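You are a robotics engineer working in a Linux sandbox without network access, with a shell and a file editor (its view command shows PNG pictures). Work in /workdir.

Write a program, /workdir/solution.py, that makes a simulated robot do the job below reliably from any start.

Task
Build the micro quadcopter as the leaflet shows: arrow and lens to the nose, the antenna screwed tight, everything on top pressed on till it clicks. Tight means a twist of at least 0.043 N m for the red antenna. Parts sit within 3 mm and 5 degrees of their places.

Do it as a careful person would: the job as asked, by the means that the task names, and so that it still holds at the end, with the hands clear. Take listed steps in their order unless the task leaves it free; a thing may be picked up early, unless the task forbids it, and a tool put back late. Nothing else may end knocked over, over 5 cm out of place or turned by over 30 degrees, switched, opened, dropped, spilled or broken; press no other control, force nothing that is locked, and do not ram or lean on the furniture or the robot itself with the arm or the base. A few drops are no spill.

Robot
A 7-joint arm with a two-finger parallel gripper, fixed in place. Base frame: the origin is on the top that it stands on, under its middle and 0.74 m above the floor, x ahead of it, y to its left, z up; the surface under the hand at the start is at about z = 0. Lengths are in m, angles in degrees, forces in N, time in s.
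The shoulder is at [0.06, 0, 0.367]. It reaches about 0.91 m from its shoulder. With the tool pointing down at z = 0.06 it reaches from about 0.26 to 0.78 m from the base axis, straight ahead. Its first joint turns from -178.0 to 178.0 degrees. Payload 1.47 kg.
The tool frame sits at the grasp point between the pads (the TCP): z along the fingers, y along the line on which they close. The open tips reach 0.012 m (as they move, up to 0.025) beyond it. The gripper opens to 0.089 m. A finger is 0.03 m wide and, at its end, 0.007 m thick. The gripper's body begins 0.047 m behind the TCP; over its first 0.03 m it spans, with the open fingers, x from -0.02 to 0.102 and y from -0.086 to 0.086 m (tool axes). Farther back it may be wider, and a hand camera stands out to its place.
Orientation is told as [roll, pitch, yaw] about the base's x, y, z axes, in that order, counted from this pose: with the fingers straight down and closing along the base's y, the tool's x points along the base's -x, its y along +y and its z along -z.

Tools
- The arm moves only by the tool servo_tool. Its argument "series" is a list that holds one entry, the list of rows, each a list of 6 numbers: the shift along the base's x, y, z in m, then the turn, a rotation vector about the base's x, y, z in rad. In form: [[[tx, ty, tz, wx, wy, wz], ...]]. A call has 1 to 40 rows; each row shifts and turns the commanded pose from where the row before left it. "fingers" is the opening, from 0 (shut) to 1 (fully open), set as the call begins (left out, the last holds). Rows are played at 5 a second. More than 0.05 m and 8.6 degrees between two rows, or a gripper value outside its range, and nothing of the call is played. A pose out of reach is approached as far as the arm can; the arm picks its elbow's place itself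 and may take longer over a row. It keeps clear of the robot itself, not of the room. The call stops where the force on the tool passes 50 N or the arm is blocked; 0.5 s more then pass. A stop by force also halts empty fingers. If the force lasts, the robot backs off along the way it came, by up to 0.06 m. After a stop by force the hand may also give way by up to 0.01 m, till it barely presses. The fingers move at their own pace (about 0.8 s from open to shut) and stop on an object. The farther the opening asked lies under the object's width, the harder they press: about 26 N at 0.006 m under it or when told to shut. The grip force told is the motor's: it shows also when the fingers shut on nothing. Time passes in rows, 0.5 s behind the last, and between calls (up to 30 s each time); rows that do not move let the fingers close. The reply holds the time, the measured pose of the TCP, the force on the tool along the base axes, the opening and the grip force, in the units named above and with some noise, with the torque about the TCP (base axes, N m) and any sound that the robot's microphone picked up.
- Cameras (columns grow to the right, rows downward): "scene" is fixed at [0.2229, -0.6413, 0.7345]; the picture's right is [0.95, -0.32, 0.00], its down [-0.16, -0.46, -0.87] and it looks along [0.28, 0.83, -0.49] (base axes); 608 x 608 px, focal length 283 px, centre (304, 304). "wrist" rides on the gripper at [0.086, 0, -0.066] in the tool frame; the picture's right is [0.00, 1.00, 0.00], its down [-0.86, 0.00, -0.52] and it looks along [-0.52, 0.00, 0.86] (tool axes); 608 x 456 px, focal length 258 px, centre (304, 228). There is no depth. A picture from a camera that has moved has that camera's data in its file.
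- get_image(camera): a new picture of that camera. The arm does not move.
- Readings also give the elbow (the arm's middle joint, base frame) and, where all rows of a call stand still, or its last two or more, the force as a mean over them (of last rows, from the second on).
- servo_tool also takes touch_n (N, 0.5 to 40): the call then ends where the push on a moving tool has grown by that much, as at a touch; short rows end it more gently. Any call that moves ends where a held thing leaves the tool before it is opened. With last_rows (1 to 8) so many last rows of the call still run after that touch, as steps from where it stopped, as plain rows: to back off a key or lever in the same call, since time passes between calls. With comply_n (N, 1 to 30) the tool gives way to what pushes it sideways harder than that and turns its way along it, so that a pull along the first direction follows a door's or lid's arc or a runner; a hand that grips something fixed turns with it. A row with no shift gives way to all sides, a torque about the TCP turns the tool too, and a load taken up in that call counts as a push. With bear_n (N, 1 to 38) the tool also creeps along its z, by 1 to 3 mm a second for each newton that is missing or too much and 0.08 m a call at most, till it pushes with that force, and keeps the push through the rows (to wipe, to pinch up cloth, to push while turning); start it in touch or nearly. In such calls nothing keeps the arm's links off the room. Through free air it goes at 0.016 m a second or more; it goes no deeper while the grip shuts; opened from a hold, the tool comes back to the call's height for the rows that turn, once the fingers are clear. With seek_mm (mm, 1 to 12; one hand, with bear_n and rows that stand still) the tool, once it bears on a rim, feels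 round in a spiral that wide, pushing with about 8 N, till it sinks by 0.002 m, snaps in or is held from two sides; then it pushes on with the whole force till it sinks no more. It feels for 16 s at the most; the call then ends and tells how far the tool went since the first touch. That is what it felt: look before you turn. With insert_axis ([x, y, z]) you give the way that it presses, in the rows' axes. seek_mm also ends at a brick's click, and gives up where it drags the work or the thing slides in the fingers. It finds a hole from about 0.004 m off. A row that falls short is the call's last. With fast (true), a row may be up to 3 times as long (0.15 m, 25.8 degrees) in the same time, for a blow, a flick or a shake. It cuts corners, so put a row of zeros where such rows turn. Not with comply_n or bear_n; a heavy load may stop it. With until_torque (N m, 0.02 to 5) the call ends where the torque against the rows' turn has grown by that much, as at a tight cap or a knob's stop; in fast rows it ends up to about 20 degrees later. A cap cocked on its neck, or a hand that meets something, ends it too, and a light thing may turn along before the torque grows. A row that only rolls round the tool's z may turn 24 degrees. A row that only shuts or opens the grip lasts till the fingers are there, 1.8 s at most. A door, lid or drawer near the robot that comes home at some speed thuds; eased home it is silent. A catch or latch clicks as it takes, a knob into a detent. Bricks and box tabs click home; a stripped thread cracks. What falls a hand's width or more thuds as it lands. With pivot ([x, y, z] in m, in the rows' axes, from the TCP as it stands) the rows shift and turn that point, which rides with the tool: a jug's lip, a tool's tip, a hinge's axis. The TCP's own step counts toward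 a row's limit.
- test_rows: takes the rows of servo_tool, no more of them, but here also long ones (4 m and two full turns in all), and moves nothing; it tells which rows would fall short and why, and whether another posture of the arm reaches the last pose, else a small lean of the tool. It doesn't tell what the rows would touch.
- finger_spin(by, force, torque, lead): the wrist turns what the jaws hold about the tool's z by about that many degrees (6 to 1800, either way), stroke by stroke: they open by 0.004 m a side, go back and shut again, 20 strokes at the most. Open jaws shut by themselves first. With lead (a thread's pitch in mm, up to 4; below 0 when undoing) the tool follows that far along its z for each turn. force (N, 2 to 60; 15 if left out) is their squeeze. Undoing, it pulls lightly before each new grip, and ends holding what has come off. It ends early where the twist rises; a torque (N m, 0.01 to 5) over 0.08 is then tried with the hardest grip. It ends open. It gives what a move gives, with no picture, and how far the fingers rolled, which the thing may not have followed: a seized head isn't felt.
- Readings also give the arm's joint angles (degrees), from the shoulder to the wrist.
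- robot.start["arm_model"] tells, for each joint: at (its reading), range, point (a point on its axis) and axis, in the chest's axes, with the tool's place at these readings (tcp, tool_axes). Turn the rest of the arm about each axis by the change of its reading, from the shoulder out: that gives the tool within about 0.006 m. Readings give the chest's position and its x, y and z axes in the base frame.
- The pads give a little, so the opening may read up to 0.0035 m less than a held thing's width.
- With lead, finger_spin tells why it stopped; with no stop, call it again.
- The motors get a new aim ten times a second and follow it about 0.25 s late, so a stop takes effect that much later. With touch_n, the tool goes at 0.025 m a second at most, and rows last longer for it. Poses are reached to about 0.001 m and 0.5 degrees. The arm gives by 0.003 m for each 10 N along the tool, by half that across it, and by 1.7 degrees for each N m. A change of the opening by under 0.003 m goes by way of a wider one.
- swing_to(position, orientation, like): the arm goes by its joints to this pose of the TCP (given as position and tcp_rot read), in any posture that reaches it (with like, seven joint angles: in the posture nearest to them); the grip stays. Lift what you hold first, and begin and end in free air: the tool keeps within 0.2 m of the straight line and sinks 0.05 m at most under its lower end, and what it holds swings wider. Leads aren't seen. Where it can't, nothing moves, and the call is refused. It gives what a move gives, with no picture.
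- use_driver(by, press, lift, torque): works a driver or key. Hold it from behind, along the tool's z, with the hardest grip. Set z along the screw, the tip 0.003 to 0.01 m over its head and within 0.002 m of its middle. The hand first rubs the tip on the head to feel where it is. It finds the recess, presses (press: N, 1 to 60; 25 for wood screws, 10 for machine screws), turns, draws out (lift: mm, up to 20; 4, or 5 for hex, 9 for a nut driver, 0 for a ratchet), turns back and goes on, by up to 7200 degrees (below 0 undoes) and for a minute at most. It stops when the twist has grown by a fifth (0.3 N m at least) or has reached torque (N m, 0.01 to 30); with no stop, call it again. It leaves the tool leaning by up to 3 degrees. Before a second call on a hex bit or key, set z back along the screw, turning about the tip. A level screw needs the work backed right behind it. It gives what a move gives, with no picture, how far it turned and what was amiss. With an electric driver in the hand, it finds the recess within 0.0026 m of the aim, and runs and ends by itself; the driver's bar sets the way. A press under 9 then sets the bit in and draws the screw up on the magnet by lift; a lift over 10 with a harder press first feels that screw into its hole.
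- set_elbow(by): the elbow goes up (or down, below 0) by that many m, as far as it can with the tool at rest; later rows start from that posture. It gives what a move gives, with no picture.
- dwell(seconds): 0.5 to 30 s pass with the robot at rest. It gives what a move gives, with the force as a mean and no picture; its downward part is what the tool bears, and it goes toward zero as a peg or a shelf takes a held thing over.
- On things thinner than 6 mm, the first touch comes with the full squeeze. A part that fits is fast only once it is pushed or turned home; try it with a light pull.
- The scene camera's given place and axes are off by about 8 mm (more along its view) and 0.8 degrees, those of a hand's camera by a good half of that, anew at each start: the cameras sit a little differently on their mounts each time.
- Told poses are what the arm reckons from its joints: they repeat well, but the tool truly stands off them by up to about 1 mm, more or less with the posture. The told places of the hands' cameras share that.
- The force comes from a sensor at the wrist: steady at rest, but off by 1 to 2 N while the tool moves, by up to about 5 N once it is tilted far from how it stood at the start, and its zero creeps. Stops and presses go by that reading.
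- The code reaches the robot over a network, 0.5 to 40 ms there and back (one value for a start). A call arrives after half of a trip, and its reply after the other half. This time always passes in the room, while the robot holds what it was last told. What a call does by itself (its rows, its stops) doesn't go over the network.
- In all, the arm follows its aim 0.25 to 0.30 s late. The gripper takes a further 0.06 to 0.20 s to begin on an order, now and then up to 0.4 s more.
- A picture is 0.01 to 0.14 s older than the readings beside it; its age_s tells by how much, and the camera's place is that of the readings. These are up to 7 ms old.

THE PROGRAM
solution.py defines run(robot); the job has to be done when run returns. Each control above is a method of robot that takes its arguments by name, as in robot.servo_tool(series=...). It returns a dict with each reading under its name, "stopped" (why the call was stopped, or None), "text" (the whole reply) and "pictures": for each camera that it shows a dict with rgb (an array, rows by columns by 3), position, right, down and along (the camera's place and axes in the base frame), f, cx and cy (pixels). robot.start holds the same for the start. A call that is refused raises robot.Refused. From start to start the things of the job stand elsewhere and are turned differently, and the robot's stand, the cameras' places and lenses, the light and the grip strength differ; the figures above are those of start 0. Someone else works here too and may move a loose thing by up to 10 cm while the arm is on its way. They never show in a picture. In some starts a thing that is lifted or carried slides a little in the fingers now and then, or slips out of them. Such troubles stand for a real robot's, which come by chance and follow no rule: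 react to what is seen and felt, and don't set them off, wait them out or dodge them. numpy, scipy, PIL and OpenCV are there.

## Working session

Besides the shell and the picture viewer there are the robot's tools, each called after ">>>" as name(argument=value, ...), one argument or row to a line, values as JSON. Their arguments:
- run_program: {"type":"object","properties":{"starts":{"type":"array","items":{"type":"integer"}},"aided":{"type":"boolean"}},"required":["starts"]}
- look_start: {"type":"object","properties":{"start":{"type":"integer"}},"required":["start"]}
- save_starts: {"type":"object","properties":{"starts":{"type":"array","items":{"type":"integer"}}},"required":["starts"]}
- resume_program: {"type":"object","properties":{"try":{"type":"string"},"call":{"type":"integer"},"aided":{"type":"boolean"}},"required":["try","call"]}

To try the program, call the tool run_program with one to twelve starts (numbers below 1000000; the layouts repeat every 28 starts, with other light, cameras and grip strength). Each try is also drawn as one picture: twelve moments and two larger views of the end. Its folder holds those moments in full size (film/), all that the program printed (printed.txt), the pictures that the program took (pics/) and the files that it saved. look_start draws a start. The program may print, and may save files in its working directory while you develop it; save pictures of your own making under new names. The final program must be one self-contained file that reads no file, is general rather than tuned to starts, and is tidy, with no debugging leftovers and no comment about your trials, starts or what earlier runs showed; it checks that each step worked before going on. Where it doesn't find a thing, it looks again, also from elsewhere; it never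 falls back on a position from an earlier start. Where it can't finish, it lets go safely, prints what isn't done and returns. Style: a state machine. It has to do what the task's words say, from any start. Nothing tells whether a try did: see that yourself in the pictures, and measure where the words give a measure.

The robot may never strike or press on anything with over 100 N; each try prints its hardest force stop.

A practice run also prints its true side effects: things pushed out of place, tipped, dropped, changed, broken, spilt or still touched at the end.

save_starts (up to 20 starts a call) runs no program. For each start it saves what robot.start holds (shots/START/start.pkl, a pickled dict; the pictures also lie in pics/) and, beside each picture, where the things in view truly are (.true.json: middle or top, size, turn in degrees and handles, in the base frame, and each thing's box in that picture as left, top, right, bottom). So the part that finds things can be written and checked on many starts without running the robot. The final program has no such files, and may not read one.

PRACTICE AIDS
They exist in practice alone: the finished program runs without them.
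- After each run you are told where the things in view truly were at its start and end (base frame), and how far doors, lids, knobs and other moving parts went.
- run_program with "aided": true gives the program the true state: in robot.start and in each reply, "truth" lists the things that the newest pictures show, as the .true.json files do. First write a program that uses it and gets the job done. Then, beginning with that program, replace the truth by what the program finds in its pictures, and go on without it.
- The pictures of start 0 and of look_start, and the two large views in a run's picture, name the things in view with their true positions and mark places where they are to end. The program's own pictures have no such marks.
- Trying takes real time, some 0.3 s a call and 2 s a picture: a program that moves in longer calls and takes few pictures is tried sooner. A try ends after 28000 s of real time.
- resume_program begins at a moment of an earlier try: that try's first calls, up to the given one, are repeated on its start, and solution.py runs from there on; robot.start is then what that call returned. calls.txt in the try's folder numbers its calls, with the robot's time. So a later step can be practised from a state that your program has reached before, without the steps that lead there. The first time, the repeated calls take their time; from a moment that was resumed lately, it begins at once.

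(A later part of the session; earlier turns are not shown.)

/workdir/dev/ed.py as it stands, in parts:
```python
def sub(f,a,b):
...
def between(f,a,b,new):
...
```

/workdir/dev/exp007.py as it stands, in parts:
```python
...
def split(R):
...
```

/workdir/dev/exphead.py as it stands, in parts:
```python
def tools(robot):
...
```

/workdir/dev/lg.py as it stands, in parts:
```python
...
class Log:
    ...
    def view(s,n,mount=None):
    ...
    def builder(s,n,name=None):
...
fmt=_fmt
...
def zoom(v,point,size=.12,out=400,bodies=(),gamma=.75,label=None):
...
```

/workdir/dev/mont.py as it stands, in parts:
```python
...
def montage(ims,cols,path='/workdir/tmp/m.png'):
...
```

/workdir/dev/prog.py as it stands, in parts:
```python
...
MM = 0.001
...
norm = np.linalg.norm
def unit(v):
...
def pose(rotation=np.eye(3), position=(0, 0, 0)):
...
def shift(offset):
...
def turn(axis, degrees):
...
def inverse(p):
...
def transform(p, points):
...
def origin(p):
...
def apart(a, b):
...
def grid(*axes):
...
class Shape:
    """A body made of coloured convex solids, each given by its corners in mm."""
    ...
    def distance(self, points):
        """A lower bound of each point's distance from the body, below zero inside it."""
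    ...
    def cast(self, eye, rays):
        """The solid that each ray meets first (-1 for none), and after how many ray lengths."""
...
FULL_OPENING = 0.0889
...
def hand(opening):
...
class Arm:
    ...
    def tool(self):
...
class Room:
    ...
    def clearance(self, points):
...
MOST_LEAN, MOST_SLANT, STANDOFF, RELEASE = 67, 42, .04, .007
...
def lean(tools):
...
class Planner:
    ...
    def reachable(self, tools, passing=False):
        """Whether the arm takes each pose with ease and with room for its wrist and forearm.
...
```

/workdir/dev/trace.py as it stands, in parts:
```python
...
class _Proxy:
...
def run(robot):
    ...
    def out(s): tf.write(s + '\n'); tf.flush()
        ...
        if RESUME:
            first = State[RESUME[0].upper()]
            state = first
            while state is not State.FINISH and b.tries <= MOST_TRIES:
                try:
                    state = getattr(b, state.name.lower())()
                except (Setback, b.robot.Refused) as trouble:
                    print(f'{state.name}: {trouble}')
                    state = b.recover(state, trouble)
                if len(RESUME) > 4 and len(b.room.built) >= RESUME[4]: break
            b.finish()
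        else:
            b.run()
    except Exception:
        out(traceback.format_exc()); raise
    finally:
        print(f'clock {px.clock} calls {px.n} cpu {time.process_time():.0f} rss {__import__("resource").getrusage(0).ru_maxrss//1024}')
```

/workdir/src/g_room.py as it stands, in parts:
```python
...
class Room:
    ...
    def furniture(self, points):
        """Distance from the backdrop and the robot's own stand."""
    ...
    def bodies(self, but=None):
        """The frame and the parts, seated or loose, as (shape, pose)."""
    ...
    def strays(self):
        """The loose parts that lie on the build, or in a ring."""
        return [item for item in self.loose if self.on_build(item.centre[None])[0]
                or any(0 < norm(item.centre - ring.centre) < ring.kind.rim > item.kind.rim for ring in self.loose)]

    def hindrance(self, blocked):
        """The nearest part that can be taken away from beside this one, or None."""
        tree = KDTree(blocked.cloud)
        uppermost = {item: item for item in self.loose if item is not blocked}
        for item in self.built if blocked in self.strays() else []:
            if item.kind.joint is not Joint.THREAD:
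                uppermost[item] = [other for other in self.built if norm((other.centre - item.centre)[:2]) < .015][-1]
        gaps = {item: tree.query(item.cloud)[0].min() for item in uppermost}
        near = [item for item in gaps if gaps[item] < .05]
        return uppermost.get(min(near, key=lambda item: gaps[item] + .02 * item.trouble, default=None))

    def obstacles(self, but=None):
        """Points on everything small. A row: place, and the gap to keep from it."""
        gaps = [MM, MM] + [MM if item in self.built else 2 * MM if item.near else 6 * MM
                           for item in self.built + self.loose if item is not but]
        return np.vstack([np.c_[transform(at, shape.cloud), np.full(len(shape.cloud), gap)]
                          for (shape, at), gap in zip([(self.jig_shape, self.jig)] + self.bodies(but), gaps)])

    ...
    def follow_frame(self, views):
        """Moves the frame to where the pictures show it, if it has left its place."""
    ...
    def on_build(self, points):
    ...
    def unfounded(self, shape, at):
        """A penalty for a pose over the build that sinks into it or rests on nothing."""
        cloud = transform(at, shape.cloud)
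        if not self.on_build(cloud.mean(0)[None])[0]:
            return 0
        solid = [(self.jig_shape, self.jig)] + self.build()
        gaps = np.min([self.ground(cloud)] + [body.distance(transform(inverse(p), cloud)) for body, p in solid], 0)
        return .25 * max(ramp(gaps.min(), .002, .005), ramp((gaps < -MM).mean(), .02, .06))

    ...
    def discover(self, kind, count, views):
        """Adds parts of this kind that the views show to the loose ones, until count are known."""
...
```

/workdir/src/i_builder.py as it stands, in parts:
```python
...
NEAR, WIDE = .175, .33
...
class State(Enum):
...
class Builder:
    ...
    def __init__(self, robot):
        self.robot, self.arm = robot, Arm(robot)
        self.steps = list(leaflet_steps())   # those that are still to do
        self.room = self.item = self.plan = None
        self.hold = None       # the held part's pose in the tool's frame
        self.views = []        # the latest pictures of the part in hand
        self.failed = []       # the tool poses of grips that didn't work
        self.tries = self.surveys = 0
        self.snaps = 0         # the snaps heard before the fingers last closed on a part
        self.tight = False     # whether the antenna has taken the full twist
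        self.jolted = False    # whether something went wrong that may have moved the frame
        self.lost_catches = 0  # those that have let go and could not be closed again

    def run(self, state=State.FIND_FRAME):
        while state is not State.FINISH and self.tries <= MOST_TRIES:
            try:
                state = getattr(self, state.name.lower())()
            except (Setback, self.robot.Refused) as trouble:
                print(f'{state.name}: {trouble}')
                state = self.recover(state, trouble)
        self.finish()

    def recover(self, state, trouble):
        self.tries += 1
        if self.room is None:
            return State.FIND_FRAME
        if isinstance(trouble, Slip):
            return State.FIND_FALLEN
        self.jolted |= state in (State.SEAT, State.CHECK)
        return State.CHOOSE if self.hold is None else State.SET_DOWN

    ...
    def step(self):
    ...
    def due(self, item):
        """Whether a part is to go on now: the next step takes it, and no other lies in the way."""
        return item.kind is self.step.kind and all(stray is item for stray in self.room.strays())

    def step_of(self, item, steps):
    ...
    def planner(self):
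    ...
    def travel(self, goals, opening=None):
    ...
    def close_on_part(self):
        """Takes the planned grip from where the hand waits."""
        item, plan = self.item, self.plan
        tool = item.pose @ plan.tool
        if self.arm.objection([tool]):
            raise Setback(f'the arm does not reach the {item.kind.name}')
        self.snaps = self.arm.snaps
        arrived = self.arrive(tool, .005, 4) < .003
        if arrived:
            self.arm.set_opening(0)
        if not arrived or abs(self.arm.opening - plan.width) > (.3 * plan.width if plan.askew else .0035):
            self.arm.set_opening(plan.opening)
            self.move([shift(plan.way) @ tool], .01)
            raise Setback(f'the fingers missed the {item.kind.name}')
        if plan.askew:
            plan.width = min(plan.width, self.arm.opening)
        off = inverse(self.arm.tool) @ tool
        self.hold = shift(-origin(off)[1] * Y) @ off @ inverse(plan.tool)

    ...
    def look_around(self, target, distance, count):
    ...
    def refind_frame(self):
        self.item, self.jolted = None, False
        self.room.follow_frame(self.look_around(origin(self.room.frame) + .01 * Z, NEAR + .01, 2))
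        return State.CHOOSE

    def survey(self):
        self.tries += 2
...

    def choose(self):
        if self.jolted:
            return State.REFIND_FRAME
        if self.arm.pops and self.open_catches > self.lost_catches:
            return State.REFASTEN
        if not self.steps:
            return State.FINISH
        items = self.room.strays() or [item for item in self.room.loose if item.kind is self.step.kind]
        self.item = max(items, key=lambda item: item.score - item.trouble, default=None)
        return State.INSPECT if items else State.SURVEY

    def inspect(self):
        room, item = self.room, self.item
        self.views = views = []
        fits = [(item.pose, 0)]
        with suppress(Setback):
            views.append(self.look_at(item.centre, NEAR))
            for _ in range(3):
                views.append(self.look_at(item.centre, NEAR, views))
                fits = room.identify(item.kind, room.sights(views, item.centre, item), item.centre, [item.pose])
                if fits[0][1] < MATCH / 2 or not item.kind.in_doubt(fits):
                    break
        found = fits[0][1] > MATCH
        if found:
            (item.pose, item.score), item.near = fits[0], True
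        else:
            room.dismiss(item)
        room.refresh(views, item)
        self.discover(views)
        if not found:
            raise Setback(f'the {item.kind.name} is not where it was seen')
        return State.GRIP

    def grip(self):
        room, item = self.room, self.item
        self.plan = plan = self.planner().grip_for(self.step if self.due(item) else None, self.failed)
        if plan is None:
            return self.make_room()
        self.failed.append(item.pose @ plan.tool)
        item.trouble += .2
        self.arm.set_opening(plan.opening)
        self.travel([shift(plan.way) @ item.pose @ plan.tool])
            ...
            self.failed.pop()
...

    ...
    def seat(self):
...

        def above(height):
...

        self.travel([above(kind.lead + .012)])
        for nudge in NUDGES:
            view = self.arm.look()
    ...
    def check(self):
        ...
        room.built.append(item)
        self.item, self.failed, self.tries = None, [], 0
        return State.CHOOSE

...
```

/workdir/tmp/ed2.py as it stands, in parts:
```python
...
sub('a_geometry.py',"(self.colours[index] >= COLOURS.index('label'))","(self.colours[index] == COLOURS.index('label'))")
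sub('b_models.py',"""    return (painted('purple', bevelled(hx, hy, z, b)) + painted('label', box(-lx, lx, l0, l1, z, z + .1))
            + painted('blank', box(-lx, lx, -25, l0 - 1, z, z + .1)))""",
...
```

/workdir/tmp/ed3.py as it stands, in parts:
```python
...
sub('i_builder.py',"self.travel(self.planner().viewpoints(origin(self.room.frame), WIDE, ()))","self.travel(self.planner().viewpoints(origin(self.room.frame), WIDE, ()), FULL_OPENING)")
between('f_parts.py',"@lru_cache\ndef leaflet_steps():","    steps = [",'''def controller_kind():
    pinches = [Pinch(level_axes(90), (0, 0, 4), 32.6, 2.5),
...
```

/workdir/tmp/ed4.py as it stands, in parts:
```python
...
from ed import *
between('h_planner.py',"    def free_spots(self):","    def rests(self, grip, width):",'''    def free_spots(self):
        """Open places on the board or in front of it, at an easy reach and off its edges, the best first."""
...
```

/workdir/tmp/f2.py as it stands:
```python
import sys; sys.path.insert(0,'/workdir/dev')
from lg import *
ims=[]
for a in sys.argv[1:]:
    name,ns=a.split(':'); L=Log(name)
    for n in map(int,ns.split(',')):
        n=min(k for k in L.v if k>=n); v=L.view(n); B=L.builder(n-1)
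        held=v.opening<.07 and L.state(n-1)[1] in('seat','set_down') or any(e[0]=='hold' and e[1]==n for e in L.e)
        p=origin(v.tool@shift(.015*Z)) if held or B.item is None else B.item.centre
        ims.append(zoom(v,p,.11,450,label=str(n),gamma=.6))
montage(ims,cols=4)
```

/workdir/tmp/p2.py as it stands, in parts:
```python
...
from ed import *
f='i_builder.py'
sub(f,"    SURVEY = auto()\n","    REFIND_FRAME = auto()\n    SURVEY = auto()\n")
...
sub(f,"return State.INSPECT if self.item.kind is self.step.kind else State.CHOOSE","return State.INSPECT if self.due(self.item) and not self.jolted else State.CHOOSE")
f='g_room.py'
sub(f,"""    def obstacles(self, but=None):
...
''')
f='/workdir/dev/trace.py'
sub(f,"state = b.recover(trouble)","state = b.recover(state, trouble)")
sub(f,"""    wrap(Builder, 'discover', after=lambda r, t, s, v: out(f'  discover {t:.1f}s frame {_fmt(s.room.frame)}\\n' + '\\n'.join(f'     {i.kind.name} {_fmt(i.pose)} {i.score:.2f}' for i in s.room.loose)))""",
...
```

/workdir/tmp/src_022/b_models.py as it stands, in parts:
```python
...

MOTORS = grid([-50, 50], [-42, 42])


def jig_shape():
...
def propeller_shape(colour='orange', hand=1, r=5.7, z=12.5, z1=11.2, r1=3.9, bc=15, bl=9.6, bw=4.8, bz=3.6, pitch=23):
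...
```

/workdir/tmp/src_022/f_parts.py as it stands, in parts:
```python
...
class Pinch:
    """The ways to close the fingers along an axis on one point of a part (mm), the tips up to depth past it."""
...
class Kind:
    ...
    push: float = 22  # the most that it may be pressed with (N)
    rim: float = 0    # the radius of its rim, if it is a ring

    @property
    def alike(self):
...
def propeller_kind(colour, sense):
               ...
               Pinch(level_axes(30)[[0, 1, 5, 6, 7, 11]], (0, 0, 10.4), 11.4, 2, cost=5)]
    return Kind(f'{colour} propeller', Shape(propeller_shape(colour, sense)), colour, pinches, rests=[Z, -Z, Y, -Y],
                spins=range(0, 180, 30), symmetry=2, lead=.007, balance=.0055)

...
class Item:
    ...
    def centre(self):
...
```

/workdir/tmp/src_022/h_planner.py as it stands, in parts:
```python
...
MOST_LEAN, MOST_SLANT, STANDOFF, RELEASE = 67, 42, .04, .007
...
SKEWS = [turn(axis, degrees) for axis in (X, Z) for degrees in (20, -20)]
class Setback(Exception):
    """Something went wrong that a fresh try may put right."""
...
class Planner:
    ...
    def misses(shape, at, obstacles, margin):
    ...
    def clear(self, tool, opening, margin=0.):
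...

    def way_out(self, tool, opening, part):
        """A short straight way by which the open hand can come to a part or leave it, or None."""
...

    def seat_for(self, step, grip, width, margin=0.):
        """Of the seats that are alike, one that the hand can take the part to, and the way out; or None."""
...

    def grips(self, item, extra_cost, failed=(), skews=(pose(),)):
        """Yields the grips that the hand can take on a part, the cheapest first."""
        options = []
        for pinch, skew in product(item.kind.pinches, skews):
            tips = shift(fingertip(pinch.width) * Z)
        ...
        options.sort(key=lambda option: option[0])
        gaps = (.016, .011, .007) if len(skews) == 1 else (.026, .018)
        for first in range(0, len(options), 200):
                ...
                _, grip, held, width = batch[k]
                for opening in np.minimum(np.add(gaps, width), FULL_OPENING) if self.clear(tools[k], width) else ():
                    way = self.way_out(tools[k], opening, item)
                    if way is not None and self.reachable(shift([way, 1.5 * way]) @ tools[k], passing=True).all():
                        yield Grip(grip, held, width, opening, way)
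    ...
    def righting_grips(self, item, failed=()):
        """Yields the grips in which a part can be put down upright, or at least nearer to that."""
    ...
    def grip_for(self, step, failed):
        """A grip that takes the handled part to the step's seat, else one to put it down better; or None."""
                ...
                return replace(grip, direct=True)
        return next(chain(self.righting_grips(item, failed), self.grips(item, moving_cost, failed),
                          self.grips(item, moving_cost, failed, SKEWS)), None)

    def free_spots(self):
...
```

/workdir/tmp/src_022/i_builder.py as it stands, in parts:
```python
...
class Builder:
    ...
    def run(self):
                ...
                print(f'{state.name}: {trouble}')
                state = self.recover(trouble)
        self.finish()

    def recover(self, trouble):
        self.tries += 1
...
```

```bash
cd /workdir && cp -r src tmp/src_027 && cat > tmp/edit1.py <<'EOF'
import sys; sys.path.insert(0,'/workdir/dev')
from ed import *
# blade pinches
sub('f_parts.py',"""    rim: float = 0    # the radius of its rim, if it is a ring
""","""    rim: float = 0    # the radius of its rim, if it is a ring
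    nips: tuple = ()  # pinches that are only good for drawing it out of a corner
""")
sub('f_parts.py',"""    return Kind(f'{colour} propeller', Shape(propeller_shape(colour, sense)), colour, pinches, rests=[Z, -Z, Y, -Y],
                spins=range(0, 180, 30), symmetry=2, lead=.007, balance=.0055)""",
"""    nips = []
    for along, across, through in np.swapaxes(turn(Z, [0, 180]) @ turn(X, sense * BLADE_PITCH), 1, 2)[:, :3, :3]:
        nips += [Pinch([through, -through], 18 * along + 3.6 * Z, 1, 8),
                 Pinch([across, -across], 15 * along + 3.6 * Z, 9.6, 5, cost=1)]
    return Kind(f'{colour} propeller', Shape(propeller_shape(colour, sense)), colour, pinches, rests=[Z, -Z, Y, -Y],
                spins=range(0, 180, 30), symmetry=2, lead=.007, balance=.0055, nips=tuple(nips))""")
sub('b_models.py',"MOTORS = grid([-50, 50], [-42, 42])\n","MOTORS = grid([-50, 50], [-42, 42])\nBLADE_PITCH = 23\n")

# planner
between('h_planner.py',"    def way_out(self","    def seat_for(",'''    def snags(self, cloud, way):
        """Whether a part would catch on another one when drawn out this way."""
        eye, covered = cloud.mean(0) + unit(way), np.zeros(len(cloud), bool)
        for shape, at in self.room.bodies(but=self.handled):
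            points = transform(inverse(at), [eye, *cloud])
            if norm(points - shape.middle, axis=1).min() < shape.radius + .02:
                covered |= shape.cast(points[0], points[1:] - points[0])[1] < .997
        return covered.mean() > .04

    def way_out(self, tool, opening, part, lifting=False):
        """A short straight way by which the open hand can come to a part, and leave it or lift it; or None."""
        closing, cloud = tool[:3, 1], part.cloud
        up, own = unit(Z - closing[2] * closing), np.c_[cloud, np.full(len(cloud), MM)]
        for way in STANDOFF * np.array([up, -tool[:3, 2], *turn(closing, [35, -35])[:, :3, :3] @ up]):
            poses = shift(np.outer([0, .2, .5, 1], way)) @ tool
            if (all(self.clear(p, opening) and self.misses(hand(opening)[0], p, own, 0) for p in poses)
                    and self.room.furniture(cloud + way).min() > 2 * MM and not (lifting and self.snags(cloud, way))):
                return way
        return None

    def closes(self, item, grip, held, width):
        """Whether the closing fingers meet the part at the pinch, and nothing else even if they close too far."""
        return (all(self.clear(item.pose @ grip, share * width) for share in (1, .8, .6))
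                and hand(width + 3 * MM)[0].distance(transform(inverse(held), item.kind.shape.cloud)).min() > 0)

''')
sub('h_planner.py','''    def grips(self, item, extra_cost, failed=(), skews=(pose(),)):
        """Yields the grips that the hand can take on a part, the cheapest first."""
        options = []
        for pinch, skew in product(item.kind.pinches, skews):''','''    def grips(self, item, extra_cost, failed=(), nipping=False, skews=(pose(),)):
        """Yields the grips that the hand can take on a part, the cheapest first."""
        options = []
        for pinch, skew in product(item.kind.nips if nipping else item.kind.pinches, skews):''')
sub('h_planner.py','''                for opening in np.minimum(np.add(gaps, width), FULL_OPENING) if self.clear(tools[k], width) else ():
                    way = self.way_out(tools[k], opening, item)
''','''                for opening in np.minimum(gaps + width, FULL_OPENING) if self.closes(item, grip, held, width) else ():
                    way = self.way_out(tools[k], opening, item, lifting=item in self.room.loose)
''')
sub('h_planner.py',"gaps = (.016, .011, .007) if len(skews) == 1 else (.026, .018)","gaps = np.array((.016, .011, .007) if len(skews) == 1 else (.026, .018))")
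sub('h_planner.py','''                          self.grips(item, moving_cost, failed, SKEWS)), None)''',
'''                          self.grips(item, moving_cost, failed, nipping=True),
                          self.grips(item, moving_cost, failed, skews=SKEWS)), None)''')

# room
between('g_room.py',"    def hindrance(self","    def obstacles(",'''    def hindrance(self, blocked):
        """The nearest part that can be taken away from beside this one, or None.

        Of the seated parts only an empty duct lets go more easily than the frame leaves its nest.
        """
        movable = [item for item in self.loose if item is not blocked]
        if blocked in self.strays():
            movable += [ring for ring in self.built if ring.kind.rim and not any(map(ring.encircles, self.built))]
        tree = KDTree(blocked.cloud)
        gaps = {item: tree.query(item.cloud)[0].min() for item in movable}
        near = [item for item in gaps if gaps[item] < .05]
        return min(near, key=lambda item: gaps[item] + .02 * item.trouble, default=None)

''')
sub('g_room.py','''        return [item for item in self.loose if self.on_build(item.centre[None])[0]
                or any(0 < norm(item.centre - ring.centre) < ring.kind.rim > item.kind.rim for ring in self.loose)]
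''','''        return [item for item in self.loose
                if self.on_build(item.centre[None])[0] or any(ring.encircles(item) for ring in self.loose)]
''')
sub('g_room.py','''            return 0
        solid = ''','''            return 0
        if any(item.kind.shape is shape and apart(item.pose, at)[0] < .006 for item in self.built):
            return 1
        solid = ''')
sub('g_room.py','"""A penalty for a pose over the build that sinks into it or rests on nothing."""','"""A penalty for a pose over the build that is a seated part\'s, sinks into the build or rests on nothing."""')
open('/workdir/src/f_parts.py','a').write('''
    def encircles(self, other):
        return not other.kind.rim and norm(other.centre - self.centre) < self.kind.rim
''')

# builder
sub('i_builder.py',"""        self.jolted = False    # whether something went wrong that may have moved the frame
""","""        self.jolted = False    # whether the hand has worked on the build since the frame was last seen in place
        self.clearing = False  # whether the part in hand is only taken out of another one's way
""")
sub('i_builder.py',"""        self.jolted |= state in (State.SEAT, State.CHECK)
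""","")
sub('i_builder.py',"state = self.recover(state, trouble)","state = self.recover(trouble)")
sub('i_builder.py',"def recover(self, state, trouble):","def recover(self, trouble):")
sub('i_builder.py','''        """Whether a part is to go on now: the next step takes it, and no other lies in the way."""
        return item.kind is self.step.kind and all(stray is item for stray in self.room.strays())
''','''        """Whether a part is to go on now."""
        return not self.clearing and any(step.kind is item.kind for step in self.steps[:1])
''')
sub('i_builder.py',"""        self.snaps = self.arm.snaps
        arrived""","""        self.snaps = self.arm.snaps
        self.jolted |= self.room.on_build(item.centre[None])[0]
        arrived""")
sub('i_builder.py',"""        self.travel([above(kind.lead + .012)])
""","""        self.jolted = True
        self.travel([above(kind.lead + .012)])
""")
sub('i_builder.py',"self.item, self.failed, self.tries = None, [], 0","self.item, self.failed, self.tries, self.jolted = None, [], 0, False")
sub('i_builder.py','''        self.item, self.jolted = None, False
        self.room.follow_frame(self.look_around(origin(self.room.frame) + .01 * Z, NEAR + .01, 2))
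''','''        self.item, self.jolted = None, False
        views = self.look_around(origin(self.room.frame) + .01 * Z, NEAR + .01, 2)
        self.room.follow_frame(views)
        self.discover(views)
''')
sub('i_builder.py','''    def choose(self):
        if self.jolted:''','''    def choose(self):
        self.clearing = False
        if self.jolted:''')
sub('i_builder.py','''            raise Setback(f'the {item.kind.name} is not where it was seen')
        return State.GRIP
''','''            raise Setback(f'the {item.kind.name} is not where it was seen')
        return State.GRIP if self.clearing or item in (room.strays() or [item]) else State.CHOOSE
''')
sub('i_builder.py','''        self.plan = plan = self.planner().grip_for(self.step if self.due(item) else None, self.failed)
''','''        self.clearing |= any(stray is not item for stray in room.strays())
        self.plan = plan = self.planner().grip_for(self.step if self.due(item) else None, self.failed)
''')
sub('i_builder.py','''        self.tries += 1
        if self.item in room.loose:''','''        self.tries += 1
        self.clearing = True
        if self.item in room.loose:''')
sub('/workdir/dev/trace.py',"state = b.recover(state, trouble)","state = b.recover(trouble)")
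EOF
python tmp/edit1.py && ./build.sh && python -c "
import sys; sys.path.insert(0,'dev'); import prog" && ./tr.sh 022_start66 430 470 | head -60; ./tr.sh 022_start60 560 600 | head -60
```

```text
  #430 t=711.5 15 p=[0.5689,0.2646,0.0926] rot=[-0.2,10.0,-133.6] F=[0.6,0.7,-0.1] w=0.0184 g=0.1 j=[23,36,4,113,4,22,-24]
  confirm True (564.9,260.3,18.1) tilt 0.0 yaw -103.7
  #433 t=713.9 9 {touch_n: 4} p=[0.5693,0.2646,0.0529] rot=[-0.2,10.0,-133.5] F=[0.3,0.4,-0.1] w=0.0184 g=0.0 j=[23,41,4,111,3,18,-24]
  #434 t=715.1 1 {fingers: 0.0} p=[0.5694,0.2645,0.0529] rot=[-0.2,10.0,-133.8] F=[0.1,0.8,0.2] w=0.0115 g=27.9 j=[23,41,4,111,3,18,-24]
  #435 t=716.4 4 p=[0.5687,0.2644,0.0922] rot=[-0.2,10.0,-133.8] F=[0.2,0.7,-0.3] w=0.0115 g=28.0 j=[23,36,4,113,3,22,-23]
  hold moved 0.66 turned 0.3 score 0.48 part (563.9,259.9,57.5) tilt 0.3 yaw -103.6
== seat #436 t=716.4 tries=0 built=9 orange propeller (564.9,260.3,18.1) tilt 0.0 yaw -103.7 score 0.74
  #438 t=720.9 17 p=[0.4295,0.2327,0.1047] rot=[0.6,10.1,149.5] F=[0.6,-0.1,-0.5] w=0.0 g=22.3 j=[62,20,-26,139,-3,20,71] STOP stopped in row 17: the held thing left the tool HEARD thud
  !! seat: the orange propeller slipped out of the fingers
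== find_fallen #438 t=720.9 tries=1 built=9 orange propeller (423.8,235.9,70.0) tilt 0.5 yaw 179.6 score 0.74
  #439 t=722.6 3 {touch_n: 5} p=[0.4298,0.232,0.1351] rot=[0.5,10.1,149.5] F=[0.9,-0.1,-0.4] w=0.0 g=22.1 j=[64,14,-28,139,-7,25,73]
  #441 t=725.0 9 {fingers: 1.0} p=[0.4707,0.2398,0.182] rot=[0.0,-0.1,179.9] F=[0.3,0.4,-0.3] w=0.0883 g=0.1 j=[52,14,-22,126,8,41,24]
  #444 t=729.2 18 {fingers: 1.0} p=[0.3972,0.2756,0.1825] rot=[0.3,-0.1,-59.8] F=[-0.1,0.0,-0.2] w=0.0883 g=0.0 j=[44,7,-4,135,1,38,-81]
  discover 0.9s frame (474.2,279.2,26.0) tilt 0.0 yaw -0.1
     orange propeller (589.0,115.4,6.1) tilt 90.3 yaw 98.2 0.74
     green propeller (707.6,87.1,0.1) tilt 0.0 yaw 128.5 0.83
     green propeller (800.1,251.6,0.1) tilt 0.0 yaw 173.1 0.76
     orange propeller (408.4,225.6,49.3) tilt 72.7 yaw 98.2 0.48
== choose #445 t=729.2 tries=1 built=9 
== inspect #445 t=729.2 tries=1 built=9 orange propeller (408.4,225.6,49.3) tilt 72.7 yaw 98.2 score 0.48
  #447 t=733.1 11 {fingers: 1.0} p=[0.4142,0.2353,0.131] rot=[-0.1,0.0,-119.9] F=[0.0,0.2,0.3] w=0.0883 g=0.1 j=[48,13,-14,138,7,29,-32]
  #450 t=737.3 18 {fingers: 1.0} p=[0.4204,0.2248,0.1309] rot=[0.0,-0.2,120.1] F=[0.4,0.3,0.1] w=0.0883 g=0.1 j=[66,16,-33,138,17,30,79]
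== grip #451 t=737.3 tries=1 built=9 orange propeller (408.7,225.7,48.9) tilt 69.5 yaw 97.2 score 0.66
  grip_for 35.0s None
  !! grip: there is no grip on the orange propeller
== choose #451 t=737.3 tries=2 built=9 orange propeller (589.0,115.4,6.1) tilt 90.3 yaw 98.2 score 0.74
== inspect #451 t=737.3 tries=2 built=9 orange propeller (408.7,225.7,48.9) tilt 69.5 yaw 97.2 score 0.66
  #453 t=769.9 10 {fingers: 1.0} p=[0.4214,0.2318,0.1304] rot=[0.1,-0.1,179.8] F=[0.2,0.1,0.0] w=0.0883 g=0.0 j=[55,15,-22,137,11,30,25]
  #456 t=774.1 18 {fingers: 1.0} p=[0.4093,0.2321,0.1307] rot=[0.0,0.0,-60.1] F=[0.2,0.2,0.0] w=0.0883 g=0.0 j=[35,12,-1,140,1,28,-87]
== grip #457 t=774.1 tries=2 built=9 orange propeller (408.8,225.7,48.8) tilt 70.9 yaw -83.6 score 0.59
  grip_for 35.2s None
  !! grip: there is no grip on the orange propeller
== choose #457 t=774.1 tries=3 built=9 orange propeller (589.0,115.4,6.1) tilt 90.3 yaw 98.2 score 0.74
== inspect #457 t=774.1 tries=3 built=9 orange propeller (408.8,225.7,48.8) tilt 70.9 yaw -83.6 score 0.59
  #459 t=806.7 10 {fingers: 1.0} p=[0.4151,0.2356,0.1304] rot=[-0.1,0.1,-120.1] F=[0.3,0.2,0.2] w=0.0883 g=0.2 j=[46,13,-12,138,6,29,-31]
  #462 t=811.0 18 {fingers: 1.0} p=[0.4199,0.2252,0.1304] rot=[0.1,0.0,120.1] F=[0.3,0.3,0.0] w=0.0883 g=0.1 j=[64,15,-31,138,16,30,80]
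== grip #463 t=811.0 tries=3 built=9 orange propeller (408.9,225.8,49.0) tilt 69.0 yaw 97.0 score 0.67
  grip_for 34.1s None
  !! grip: there is no grip on the orange propeller
== choose #463 t=811.0 tries=4 built=9 orange propeller (589.0,115.4,6.1) tilt 90.3 yaw 98.2 score 0.74
== inspect #463 t=811.0 tries=4 built=9 orange propeller (408.9,225.8,49.0) tilt 69.0 yaw 97.0 score 0.67
  #465 t=843.5 10 {fingers: 1.0} p=[0.4194,0.232,0.1313] rot=[-0.2,0.4,-179.9] F=[0.4,0.5,-0.1] w=0.0883 g=0.0 j=[54,14,-20,138,10,29,26]
  #468 t=847.8 18 {fingers: 1.0} p=[0.408,0.2325,0.1311] rot=[0.1,0.0,-60.0] F=[0.3,0.1,-0.3] w=0.0883 g=0.1 j=[37,12,-3,140,1,28,-87]
== seat #560 t=876.0 tries=2 built=12 orange propeller (392.4,383.9,18.1) tilt 0.0 yaw -135.7 score 0.84
  #562 t=883.9 34 p=[0.4745,0.3214,0.1127] rot=[-0.9,0.0,151.1] F=[-0.8,0.4,0.5] w=0.0 g=22.1 j=[42,29,-5,117,5,34,63] STOP stopped in row 34: the held thing left the tool HEARD thud
  !! seat: the orange propeller slipped out of the fingers
== find_fallen #562 t=883.9 tries=3 built=12 orange propeller (474.2,321.8,79.4) tilt 0.3 yaw 0.4 score 0.84
  #563 t=885.7 4 {touch_n: 5} p=[0.4745,0.3218,0.1433] rot=[-1.0,0.1,151.1] F=[-0.2,0.4,0.4] w=0.0 g=22.1 j=[43,25,-5,117,4,37,64]
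  #565 t=887.9 8 {fingers: 1.0} p=[0.5178,0.3176,0.1874] rot=[-0.2,0.1,179.8] F=[-0.6,0.2,0.7] w=0.0888 g=0.0 j=[36,26,-1,106,1,48,34]
  #568 t=892.1 18 {fingers: 1.0} p=[0.4547,0.3622,0.1881] rot=[0.4,0.0,-60.3] F=[-0.1,0.3,0.7] w=0.0888 g=0.1 j=[22,24,22,112,-12,46,-69]
  discover 1.7s frame (425.2,279.9,26.0) tilt 0.0 yaw 0.1
     orange propeller (461.0,333.3,29.5) tilt 36.4 yaw -98.1 0.48
== choose #569 t=892.1 tries=3 built=12 
== inspect #569 t=892.1 tries=3 built=12 orange propeller (461.0,333.3,29.5) tilt 36.4 yaw -98.1 score 0.48
  #571 t=898.6 20 {fingers: 1.0} p=[0.4603,0.3292,0.1198] rot=[0.1,0.0,179.9] F=[-0.3,0.2,0.6] w=0.0888 g=0.0 j=[39,28,1,117,-1,35,40]
  #574 t=904.9 28 {fingers: 1.0} p=[0.4755,0.3583,0.1145] rot=[-13.4,15.2,-1.9] F=[-0.5,0.2,0.7] w=0.0888 g=0.1 j=[17,52,34,82,-26,75,-124]
== grip #575 t=904.9 tries=3 built=12 orange propeller (461.7,332.4,30.2) tilt 49.0 yaw 81.6 score 0.52
  grip_for 11.7s None
  !! grip: there is no grip on the orange propeller
== choose #575 t=904.9 tries=4 built=12 
== inspect #575 t=904.9 tries=4 built=12 orange propeller (461.7,332.4,30.2) tilt 49.0 yaw 81.6 score 0.52
  #577 t=923.4 28 {fingers: 1.0} p=[0.4597,0.3306,0.12] rot=[-0.1,-0.1,-179.9] F=[-0.3,0.1,0.8] w=0.0888 g=0.1 j=[38,28,2,117,-1,35,40]
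  #580 t=929.7 28 {fingers: 1.0} p=[0.4755,0.3578,0.1138] rot=[-13.1,15.2,-1.7] F=[-0.1,0.0,0.6] w=0.0888 g=0.1 j=[16,52,35,82,-26,75,-124]
  #583 t=939.1 40 {fingers: 1.0} p=[0.4502,0.3309,0.1194] rot=[0.2,-0.1,75.0] F=[-0.3,0.2,0.4] w=0.0888 g=0.0 j=[59,28,-19,118,16,36,134]
  #584 t=939.9 1 {fingers: 1.0} p=[0.4504,0.3309,0.1194] rot=[0.2,-0.1,75.1] F=[-0.3,0.2,0.7] w=0.0888 g=0.1 j=[59,28,-19,118,16,36,134]
  #587 t=943.1 10 {fingers: 1.0} p=[0.4557,0.3281,0.1198] rot=[0.1,0.0,135.2] F=[-0.2,0.2,0.9] w=0.0888 g=0.0 j=[47,27,-7,118,6,35,80]
== grip #588 t=943.1 tries=4 built=12 orange propeller (456.3,334.3,39.5) tilt 150.1 yaw 76.2 score 0.47
  grip_for 8.2s None
  !! grip: there is no grip on the orange propeller
== choose #588 t=943.1 tries=5 built=12 
== inspect #588 t=943.1 tries=5 built=12 orange propeller (456.3,334.3,39.5) tilt 150.1 yaw 76.2 score 0.47
  #590 t=954.1 7 {fingers: 1.0} p=[0.4786,0.3463,0.1162] rot=[19.5,3.2,120.6] F=[-0.2,0.1,0.8] w=0.0888 g=0.1 j=[47,45,-10,86,7,70,95]
  #593 t=961.9 34 {fingers: 1.0} p=[0.4812,0.3557,0.1124] rot=[-18.9,6.9,-31.2] F=[0.3,0.4,0.5] w=0.0888 g=0.0 j=[19,52,29,81,-22,74,-97]
  #596 t=967.0 20 {fingers: 1.0} p=[0.4645,0.3298,0.1197] rot=[0.1,0.0,-150.0] F=[-0.2,0.1,0.8] w=0.0888 g=0.1 j=[31,28,8,116,-7,36,14]
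  #599 t=969.0 4 {fingers: 1.0} p=[0.4629,0.3287,0.1194] rot=[0.0,-0.1,-165.1] F=[-0.3,0.2,0.8] w=0.0888 g=0.0 j=[34,28,6,117,-4,35,27]
== grip #600 t=969.0 tries=5 built=12 orange propeller (456.2,334.1,38.6) tilt 155.9 yaw -103.0 score 0.45
  grip_for 7.3s None
  !! grip: there is no grip on the orange propeller
== choose #600 t=969.0 tries=6 built=12 
== inspect #600 t=969.0 tries=6 built=12 orange propeller (456.2,334.1,38.6) tilt 155.9 yaw -103.0 score 0.45
```

```bash
cd /workdir && cat > tmp/g1.py <<'EOF'
import sys; sys.path.insert(0,'/workdir/dev')
from lg import *
for a in sys.argv[1:]:
    name,n=a.split(':'); L=Log(name); b=L.builder(int(n),'grip'); t=time.time()
    g=b.planner().grip_for(b.step,[]); print(a,fmt(b.item.pose),'%.1fs'%(time.time()-t), g and (g.direct,g.width,g.opening,origin(g.tool)*1e3,lean(b.item.pose@g.tool),g.way,g.askew))
    h=b.room.hindrance(b.item); print('  hindrance',h and (h.kind.name,fmt(h.pose)))
EOF
python tmp/g1.py 022_start66:451 022_start60:575 022_start60:588; python tmp/f2.py 022_start66:448,451,454,457 022_start60:572,575,588,594
```

```text
022_start66:451 (408.7,225.7,48.9) tilt 69.5 yaw 97.2 39.8s None
  hindrance ('duct', '(424.1,237.2,37.0) tilt 0.0 yaw -120.1')
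022_start60:575 (461.7,332.4,30.2) tilt 49.0 yaw 81.6 12.1s None
  hindrance ('duct', '(475.1,322.0,37.0) tilt 0.0 yaw -119.9')
022_start60:588 (456.3,334.3,39.5) tilt 150.1 yaw 76.2 10.6s None
  hindrance ('duct', '(475.1,322.0,37.0) tilt 0.0 yaw -119.9')
```

View /workdir/tmp/m.png

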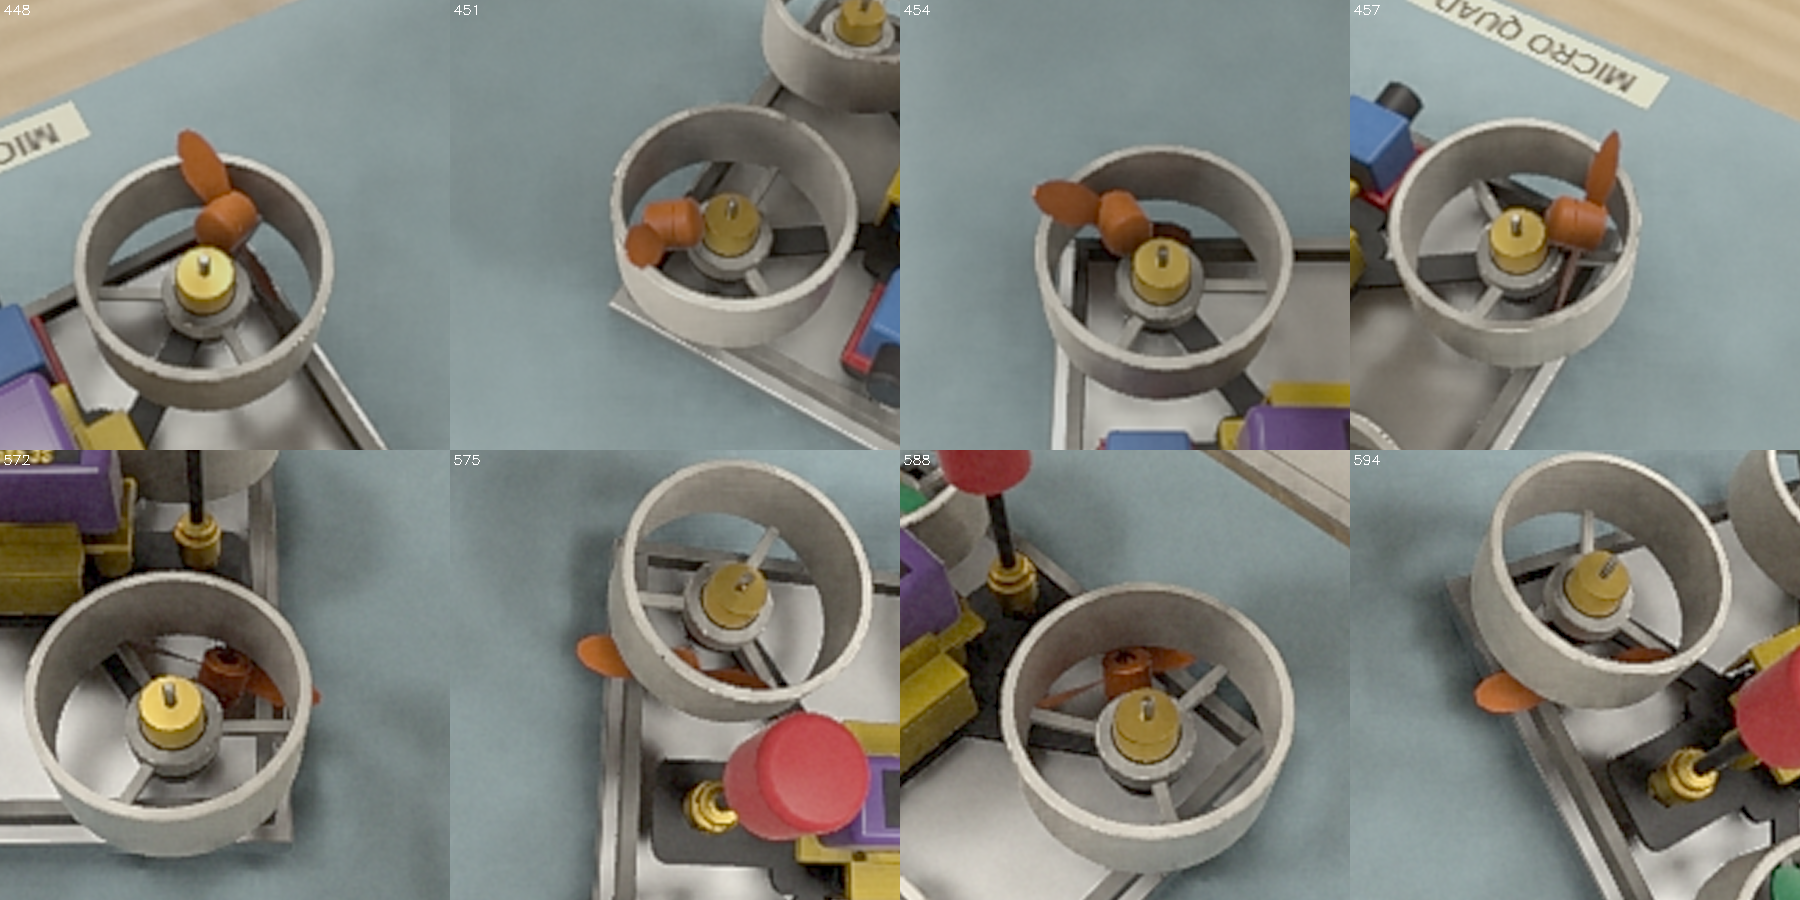

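```bash
cd /workdir && cat > tmp/g2.py <<'EOF'
import sys; sys.path.insert(0,'/workdir/dev')
from lg import *
def why(b):
    P=b.planner(); item=b.item; print(item.kind.name,fmt(item.pose),item.pose[:3,:3].round(2).tolist())
    for pinch in item.kind.nips:
        T=item.pose@pinch.tools; k=lean(T)<MOST_LEAN; n0=k.sum(); T=T[k]; G=pinch.tools[k]
        k=P.room.clearance(transform(T,hand(pinch.width)[0].corners)).min(1)>.7*MM; n1=k.sum(); T=T[k]; G=G[k]
        if not len(T): print(pinch.width,n0,n1); continue
        r=P.reachable(T); T=T[r]; G=G[r]
        c=np.array([P.clear(t,pinch.width) for t in T],bool); T=T[c]; G=G[c]
        c2=np.array([P.closes(item,g,g,pinch.width) for g in G],bool); T=T[c2]; G=G[c2]
        w=np.array([any(P.way_out(t,pinch.width+g,item) is not None for g in (.016,.011,.007)) for t in T],bool)
        w2=np.array([any(P.way_out(t,pinch.width+g,item,True) is not None for g in (.016,.011,.007)) for t in T[w]],bool)
        print(pinch.width,'lean ok',n0,'corners',n1,'reach',r.sum(),'clear',c.sum(),'closes',c2.sum(),'way',w.sum(),'nosnag',w2.sum())
    for d in [Z,*item.pose[:3,:3].T[:1]*np.sign(item.pose[2,0])]:
        cloud=item.cloud; eye=cloud.mean(0)+d; out=[]
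        for shape,at in P.room.bodies(but=item):
            pts=transform(inverse(at),[eye,*cloud]); out.append((shape.cast(pts[0],pts[1:]-pts[0])[1]<.997).mean())
        print('  covered',d,np.round(out,3))
if __name__=='__main__':
  for a in sys.argv[1:]:
    name,n=a.split(':'); why(Log(name).builder(int(n),'grip'))
EOF
python tmp/g2.py 022_start66:451 022_start60:588
```

```text
orange propeller (408.7,225.7,48.9) tilt 69.5 yaw 97.2 [[-0.1, -0.51, 0.85], [0.78, 0.5, 0.39], [-0.62, 0.7, 0.35]]
0.001 lean ok 546 corners 310 reach 292 clear 0 closes 0 way 0 nosnag 0
0.0096 lean ok 420 corners 231 reach 102 clear 0 closes 0 way 0 nosnag 0
0.001 lean ok 546 corners 493 reach 142 clear 0 closes 0 way 0 nosnag 0
0.0096 lean ok 504 corners 465 reach 450 clear 0 closes 0 way 0 nosnag 0
  covered [0. 0. 1.] [0. 0. 0. 0. 0. 0. 0. 0. 0. 0. 0. 0. 0.]
  covered [ 0.1  -0.78  0.62] [0.   0.   0.   0.   0.   0.   0.18 0.   0.   0.   0.   0.   0.  ]
orange propeller (456.3,334.3,39.5) tilt 150.1 yaw 76.2 [[0.23, 0.88, 0.41], [0.95, -0.12, -0.28], [-0.2, 0.46, -0.87]]
0.001 0 0
0.0096 lean ok 546 corners 139 reach 76 clear 0 closes 0 way 0 nosnag 0
0.001 lean ok 504 corners 248 reach 216 clear 0 closes 0 way 0 nosnag 0
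0.0096 lean ok 462 corners 87 reach 26 clear 0 closes 0 way 0 nosnag 0
  covered [0. 0. 1.] [0.   0.   0.   0.   0.   0.   0.   0.   0.   0.05 0.   0.   0.  ]
  covered [-0.23 -0.95  0.2 ] [0.2  0.08 0.4  0.82 0.   0.   0.   0.   0.   0.83 0.   0.   0.  ]
```

```bash
cd /workdir && cat > tmp/g3.py <<'EOF'
import sys; sys.path.insert(0,'/workdir/dev')
from lg import *
L=Log('022_start66'); b=L.builder(451,'grip'); item=b.item; P=b.planner(); r=b.room
ims=[zoom(L.view(n),item.centre,.08,450,[(item.kind.shape,item.pose)],label=str(n)) for n in (448,451,454,457)]
montage(ims,4)
print(transform(item.pose,np.array([(-24.6,0,3.6),(-18,0,3.6),(0,0,3.6),(24.6,0,3.6)])*MM)*1e3)
for x in (18,20,22):
  for along, across, through in np.swapaxes(turn(Z, [0, 180]) @ turn(X, BLADE_PITCH), 1, 2)[:, :3, :3]:
    for name,ax,w in (('flat',through,1),('edge',across,2*4.8*np.sqrt(1-((x-15)/9.6)**2))):
        pinch=Pinch([ax,-ax],x*along+3.6*Z,w,2); T=item.pose@pinch.tools; T=T[lean(T)<MOST_LEAN]
        if not len(T): continue
        sh=hand(pinch.width+.007)[0]
        d=np.array([(sh.distance(transform(inverse(t),P.obstacles[norm(P.obstacles[:,:3]-item.centre,axis=1)<.07,:3]))).min() for t in T])
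        print(x,along.round(),name,(item.pose[:3,:3]@ax).round(2),len(T),'best',d.max().round(4),(d>.001).sum(),lean(T[d.argmax()]).round())
EOF
python tmp/g3.py
```

```text
[[414.21 208.05  65.5 ]
 [413.56 213.17  61.39]
 [411.8  227.13  50.16]
 [409.39 246.2   34.81]]
18 [1. 0. 0.] flat [0.99 0.16 0.05] 182 best -0.0041 0 41.0
18 [1. 0. 0.] edge [-0.14  0.61  0.78] 140 best -0.0043 0 63.0
18 [-1.  0.  0.] flat [0.58 0.55 0.59] 182 best -0.0005 0 37.0
18 [-1.  0.  0.] edge [ 0.81 -0.31 -0.51] 168 best -0.0026 0 51.0
20 [1. 0. 0.] flat [0.99 0.16 0.05] 182 best -0.0044 0 41.0
20 [1. 0. 0.] edge [-0.14  0.61  0.78] 140 best -0.0045 0 63.0
20 [-1.  0.  0.] flat [0.58 0.55 0.59] 182 best 0.0002 0 58.0
20 [-1.  0.  0.] edge [ 0.81 -0.31 -0.51] 168 best -0.0021 0 31.0
22 [1. 0. 0.] flat [0.99 0.16 0.05] 182 best -0.0045 0 9.0
22 [1. 0. 0.] edge [-0.14  0.61  0.78] 140 best -0.0044 0 53.0
22 [-1.  0.  0.] flat [0.58 0.55 0.59] 182 best 0.0015 42 41.0
22 [-1.  0.  0.] edge [ 0.81 -0.31 -0.51] 168 best -0.001 0 59.0
```

View /workdir/tmp/m.png

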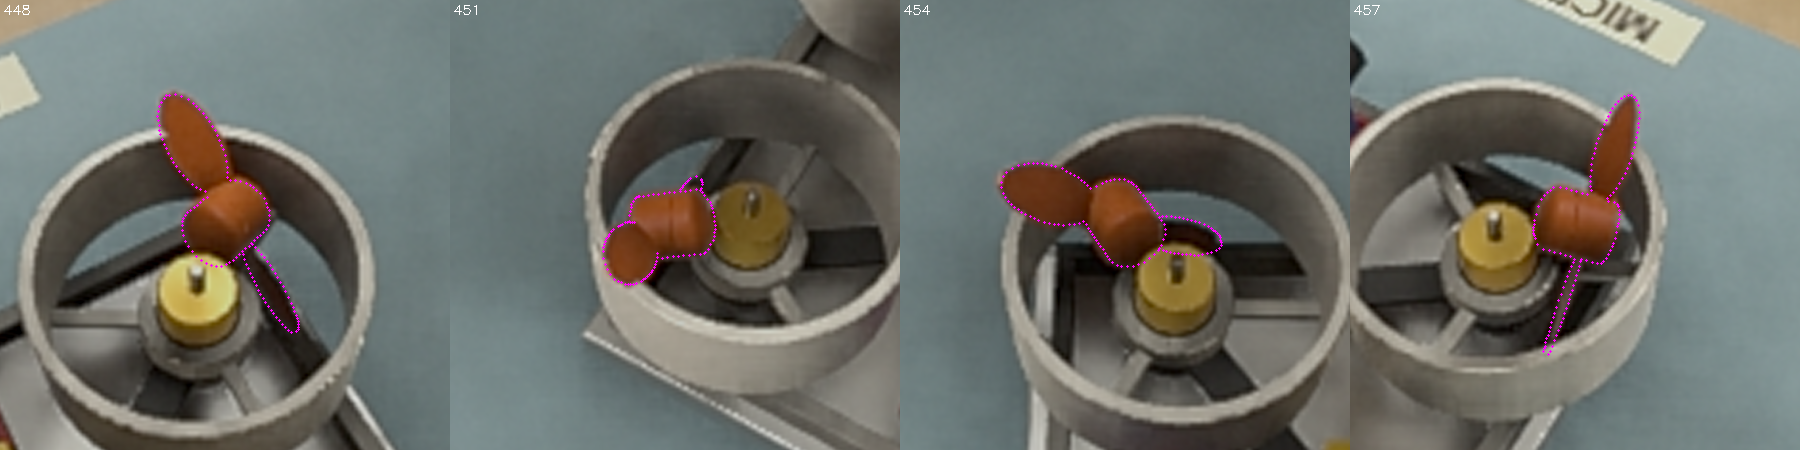

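```bash
cd /workdir && cat > tmp/edit2.py <<'EOF'
import sys; sys.path.insert(0,'/workdir/dev')
from ed import *
sub('f_parts.py',"""        nips += [Pinch([through, -through], 18 * along + 3.6 * Z, 1, 8),
                 Pinch([across, -across], 15 * along + 3.6 * Z, 9.6, 5, cost=1)]""",
"""        nips += [Pinch([through, -through], 18 * along + 3.6 * Z, 1, 6),
                 Pinch([across, -across], 15 * along + 3.6 * Z, 9.6, 5, cost=1),
                 Pinch([through, -through], 22 * along + 3.6 * Z, 1, 2, cost=2)]""")
sub('h_planner.py','''        return next(chain(self.righting_grips(item, failed), self.grips(item, moving_cost, failed),
                          self.grips(item, moving_cost, failed, nipping=True),
                          self.grips(item, moving_cost, failed, skews=SKEWS)), None)''',
'''        moving = [self.grips(item, moving_cost, failed, nipping, askew) for askew, nipping in product((0, 1), (0, 1))]
        return next(chain(self.righting_grips(item, failed), *moving), None)''')
sub('h_planner.py',"nipping=False, skews=(pose(),)):","nipping=False, askew=False):")
sub('h_planner.py',"item.kind.pinches, skews):","item.kind.pinches, SKEWS if askew else [pose()]):")
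sub('h_planner.py',"gaps = np.array((.016, .011, .007) if len(skews) == 1 else (.026, .018))","gaps = np.array((.026, .018, .011) if askew else (.016, .011, .007))")
sub('i_builder.py',"> (.3 * plan.width if plan.askew else .0035):","> max(.3 * plan.width * plan.askew, .0035):")
EOF
python tmp/edit2.py && ./build.sh && python tmp/g1.py 022_start66:451 022_start60:588; grep -n '^== grip' runs/026_start60/trace.txt runs/027_start66/trace.txt | cut -c1-160
```

```text
022_start66:451 (408.7,225.7,48.9) tilt 69.5 yaw 97.2 43.8s (False, 0.001, np.float64(0.027), array([-34.5 ,  22.42,   3.11]), np.float64(47.16242642202663), array([-0.01, -0.01,  0.04]), np.True_)
  hindrance ('duct', '(424.1,237.2,37.0) tilt 0.0 yaw -120.1')
022_start60:588 (456.3,334.3,39.5) tilt 150.1 yaw 76.2 13.1s None
  hindrance ('duct', '(475.1,322.0,37.0) tilt 0.0 yaw -119.9')
runs/026_start60/trace.txt:8:== grip #581 t=917.5 tries=4 built=12 orange propeller (462.0,332.0,30.3) tilt 49.0 yaw -98.5 score 0.52
runs/026_start60/trace.txt:10:== grip #581 t=917.5 tries=5 built=11 duct (475.1,322.0,37.0) tilt 0.0 yaw -119.9 score 0.73
runs/026_start60/trace.txt:37:== grip #603 t=961.4 tries=6 built=11 orange propeller (459.2,333.5,39.3) tilt 166.2 yaw -104.9 score 0.78
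runs/026_start60/trace.txt:61:== grip #624 t=993.3 tries=7 built=11 orange propeller (380.2,237.4,57.0) tilt 0.4 yaw -175.8 score 0.56
runs/026_start60/trace.txt:93:== grip #654 t=1034.0 tries=9 built=11 duct (582.2,219.5,18.0) tilt 0.0 yaw -18.3 score 0.83
runs/026_start60/trace.txt:471:== grip #1005 t=1363.9 tries=11 built=11 duct (583.2,219.3,18.0) tilt 0.0 yaw -25.8 score 0.81
runs/027_start66/trace.txt:11:== grip #457 t=744.4 tries=2 built=9 orange propeller (408.4,225.8,48.6) tilt 70.3 yaw 96.5 score 0.59
runs/027_start66/trace.txt:13:== grip #457 t=744.4 tries=3 built=8 duct (424.1,237.2,37.0) tilt 0.0 yaw -120.1 score 0.80
runs/027_start66/trace.txt:48:== grip #485 t=807.9 tries=5 built=8 orange propeller (264.5,320.0,35.1) tilt 75.9 yaw 100.9 score 0.68
runs/027_start66/trace.txt:59:== grip #497 t=832.7 tries=6 built=8 duct (275.0,339.4,18.0) tilt 0.0 yaw -90.6 score 0.73
runs/027_start66/trace.txt:87:== grip #525 t=874.9 tries=7 built=8 duct (633.3,219.5,21.0) tilt 5.8 yaw -9.9 score 0.78
runs/027_start66/trace.txt:119:== grip #550 t=907.1 tries=0 built=9 orange propeller (588.9,115.4,6.4) tilt 90.2 yaw 97.7 score 0.67
runs/027_start66/trace.txt:143:== grip #572 t=936.7 tries=1 built=9 orange propeller (634.5,225.3,18.1) tilt 0.0 yaw -166.5 score 0.84
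```

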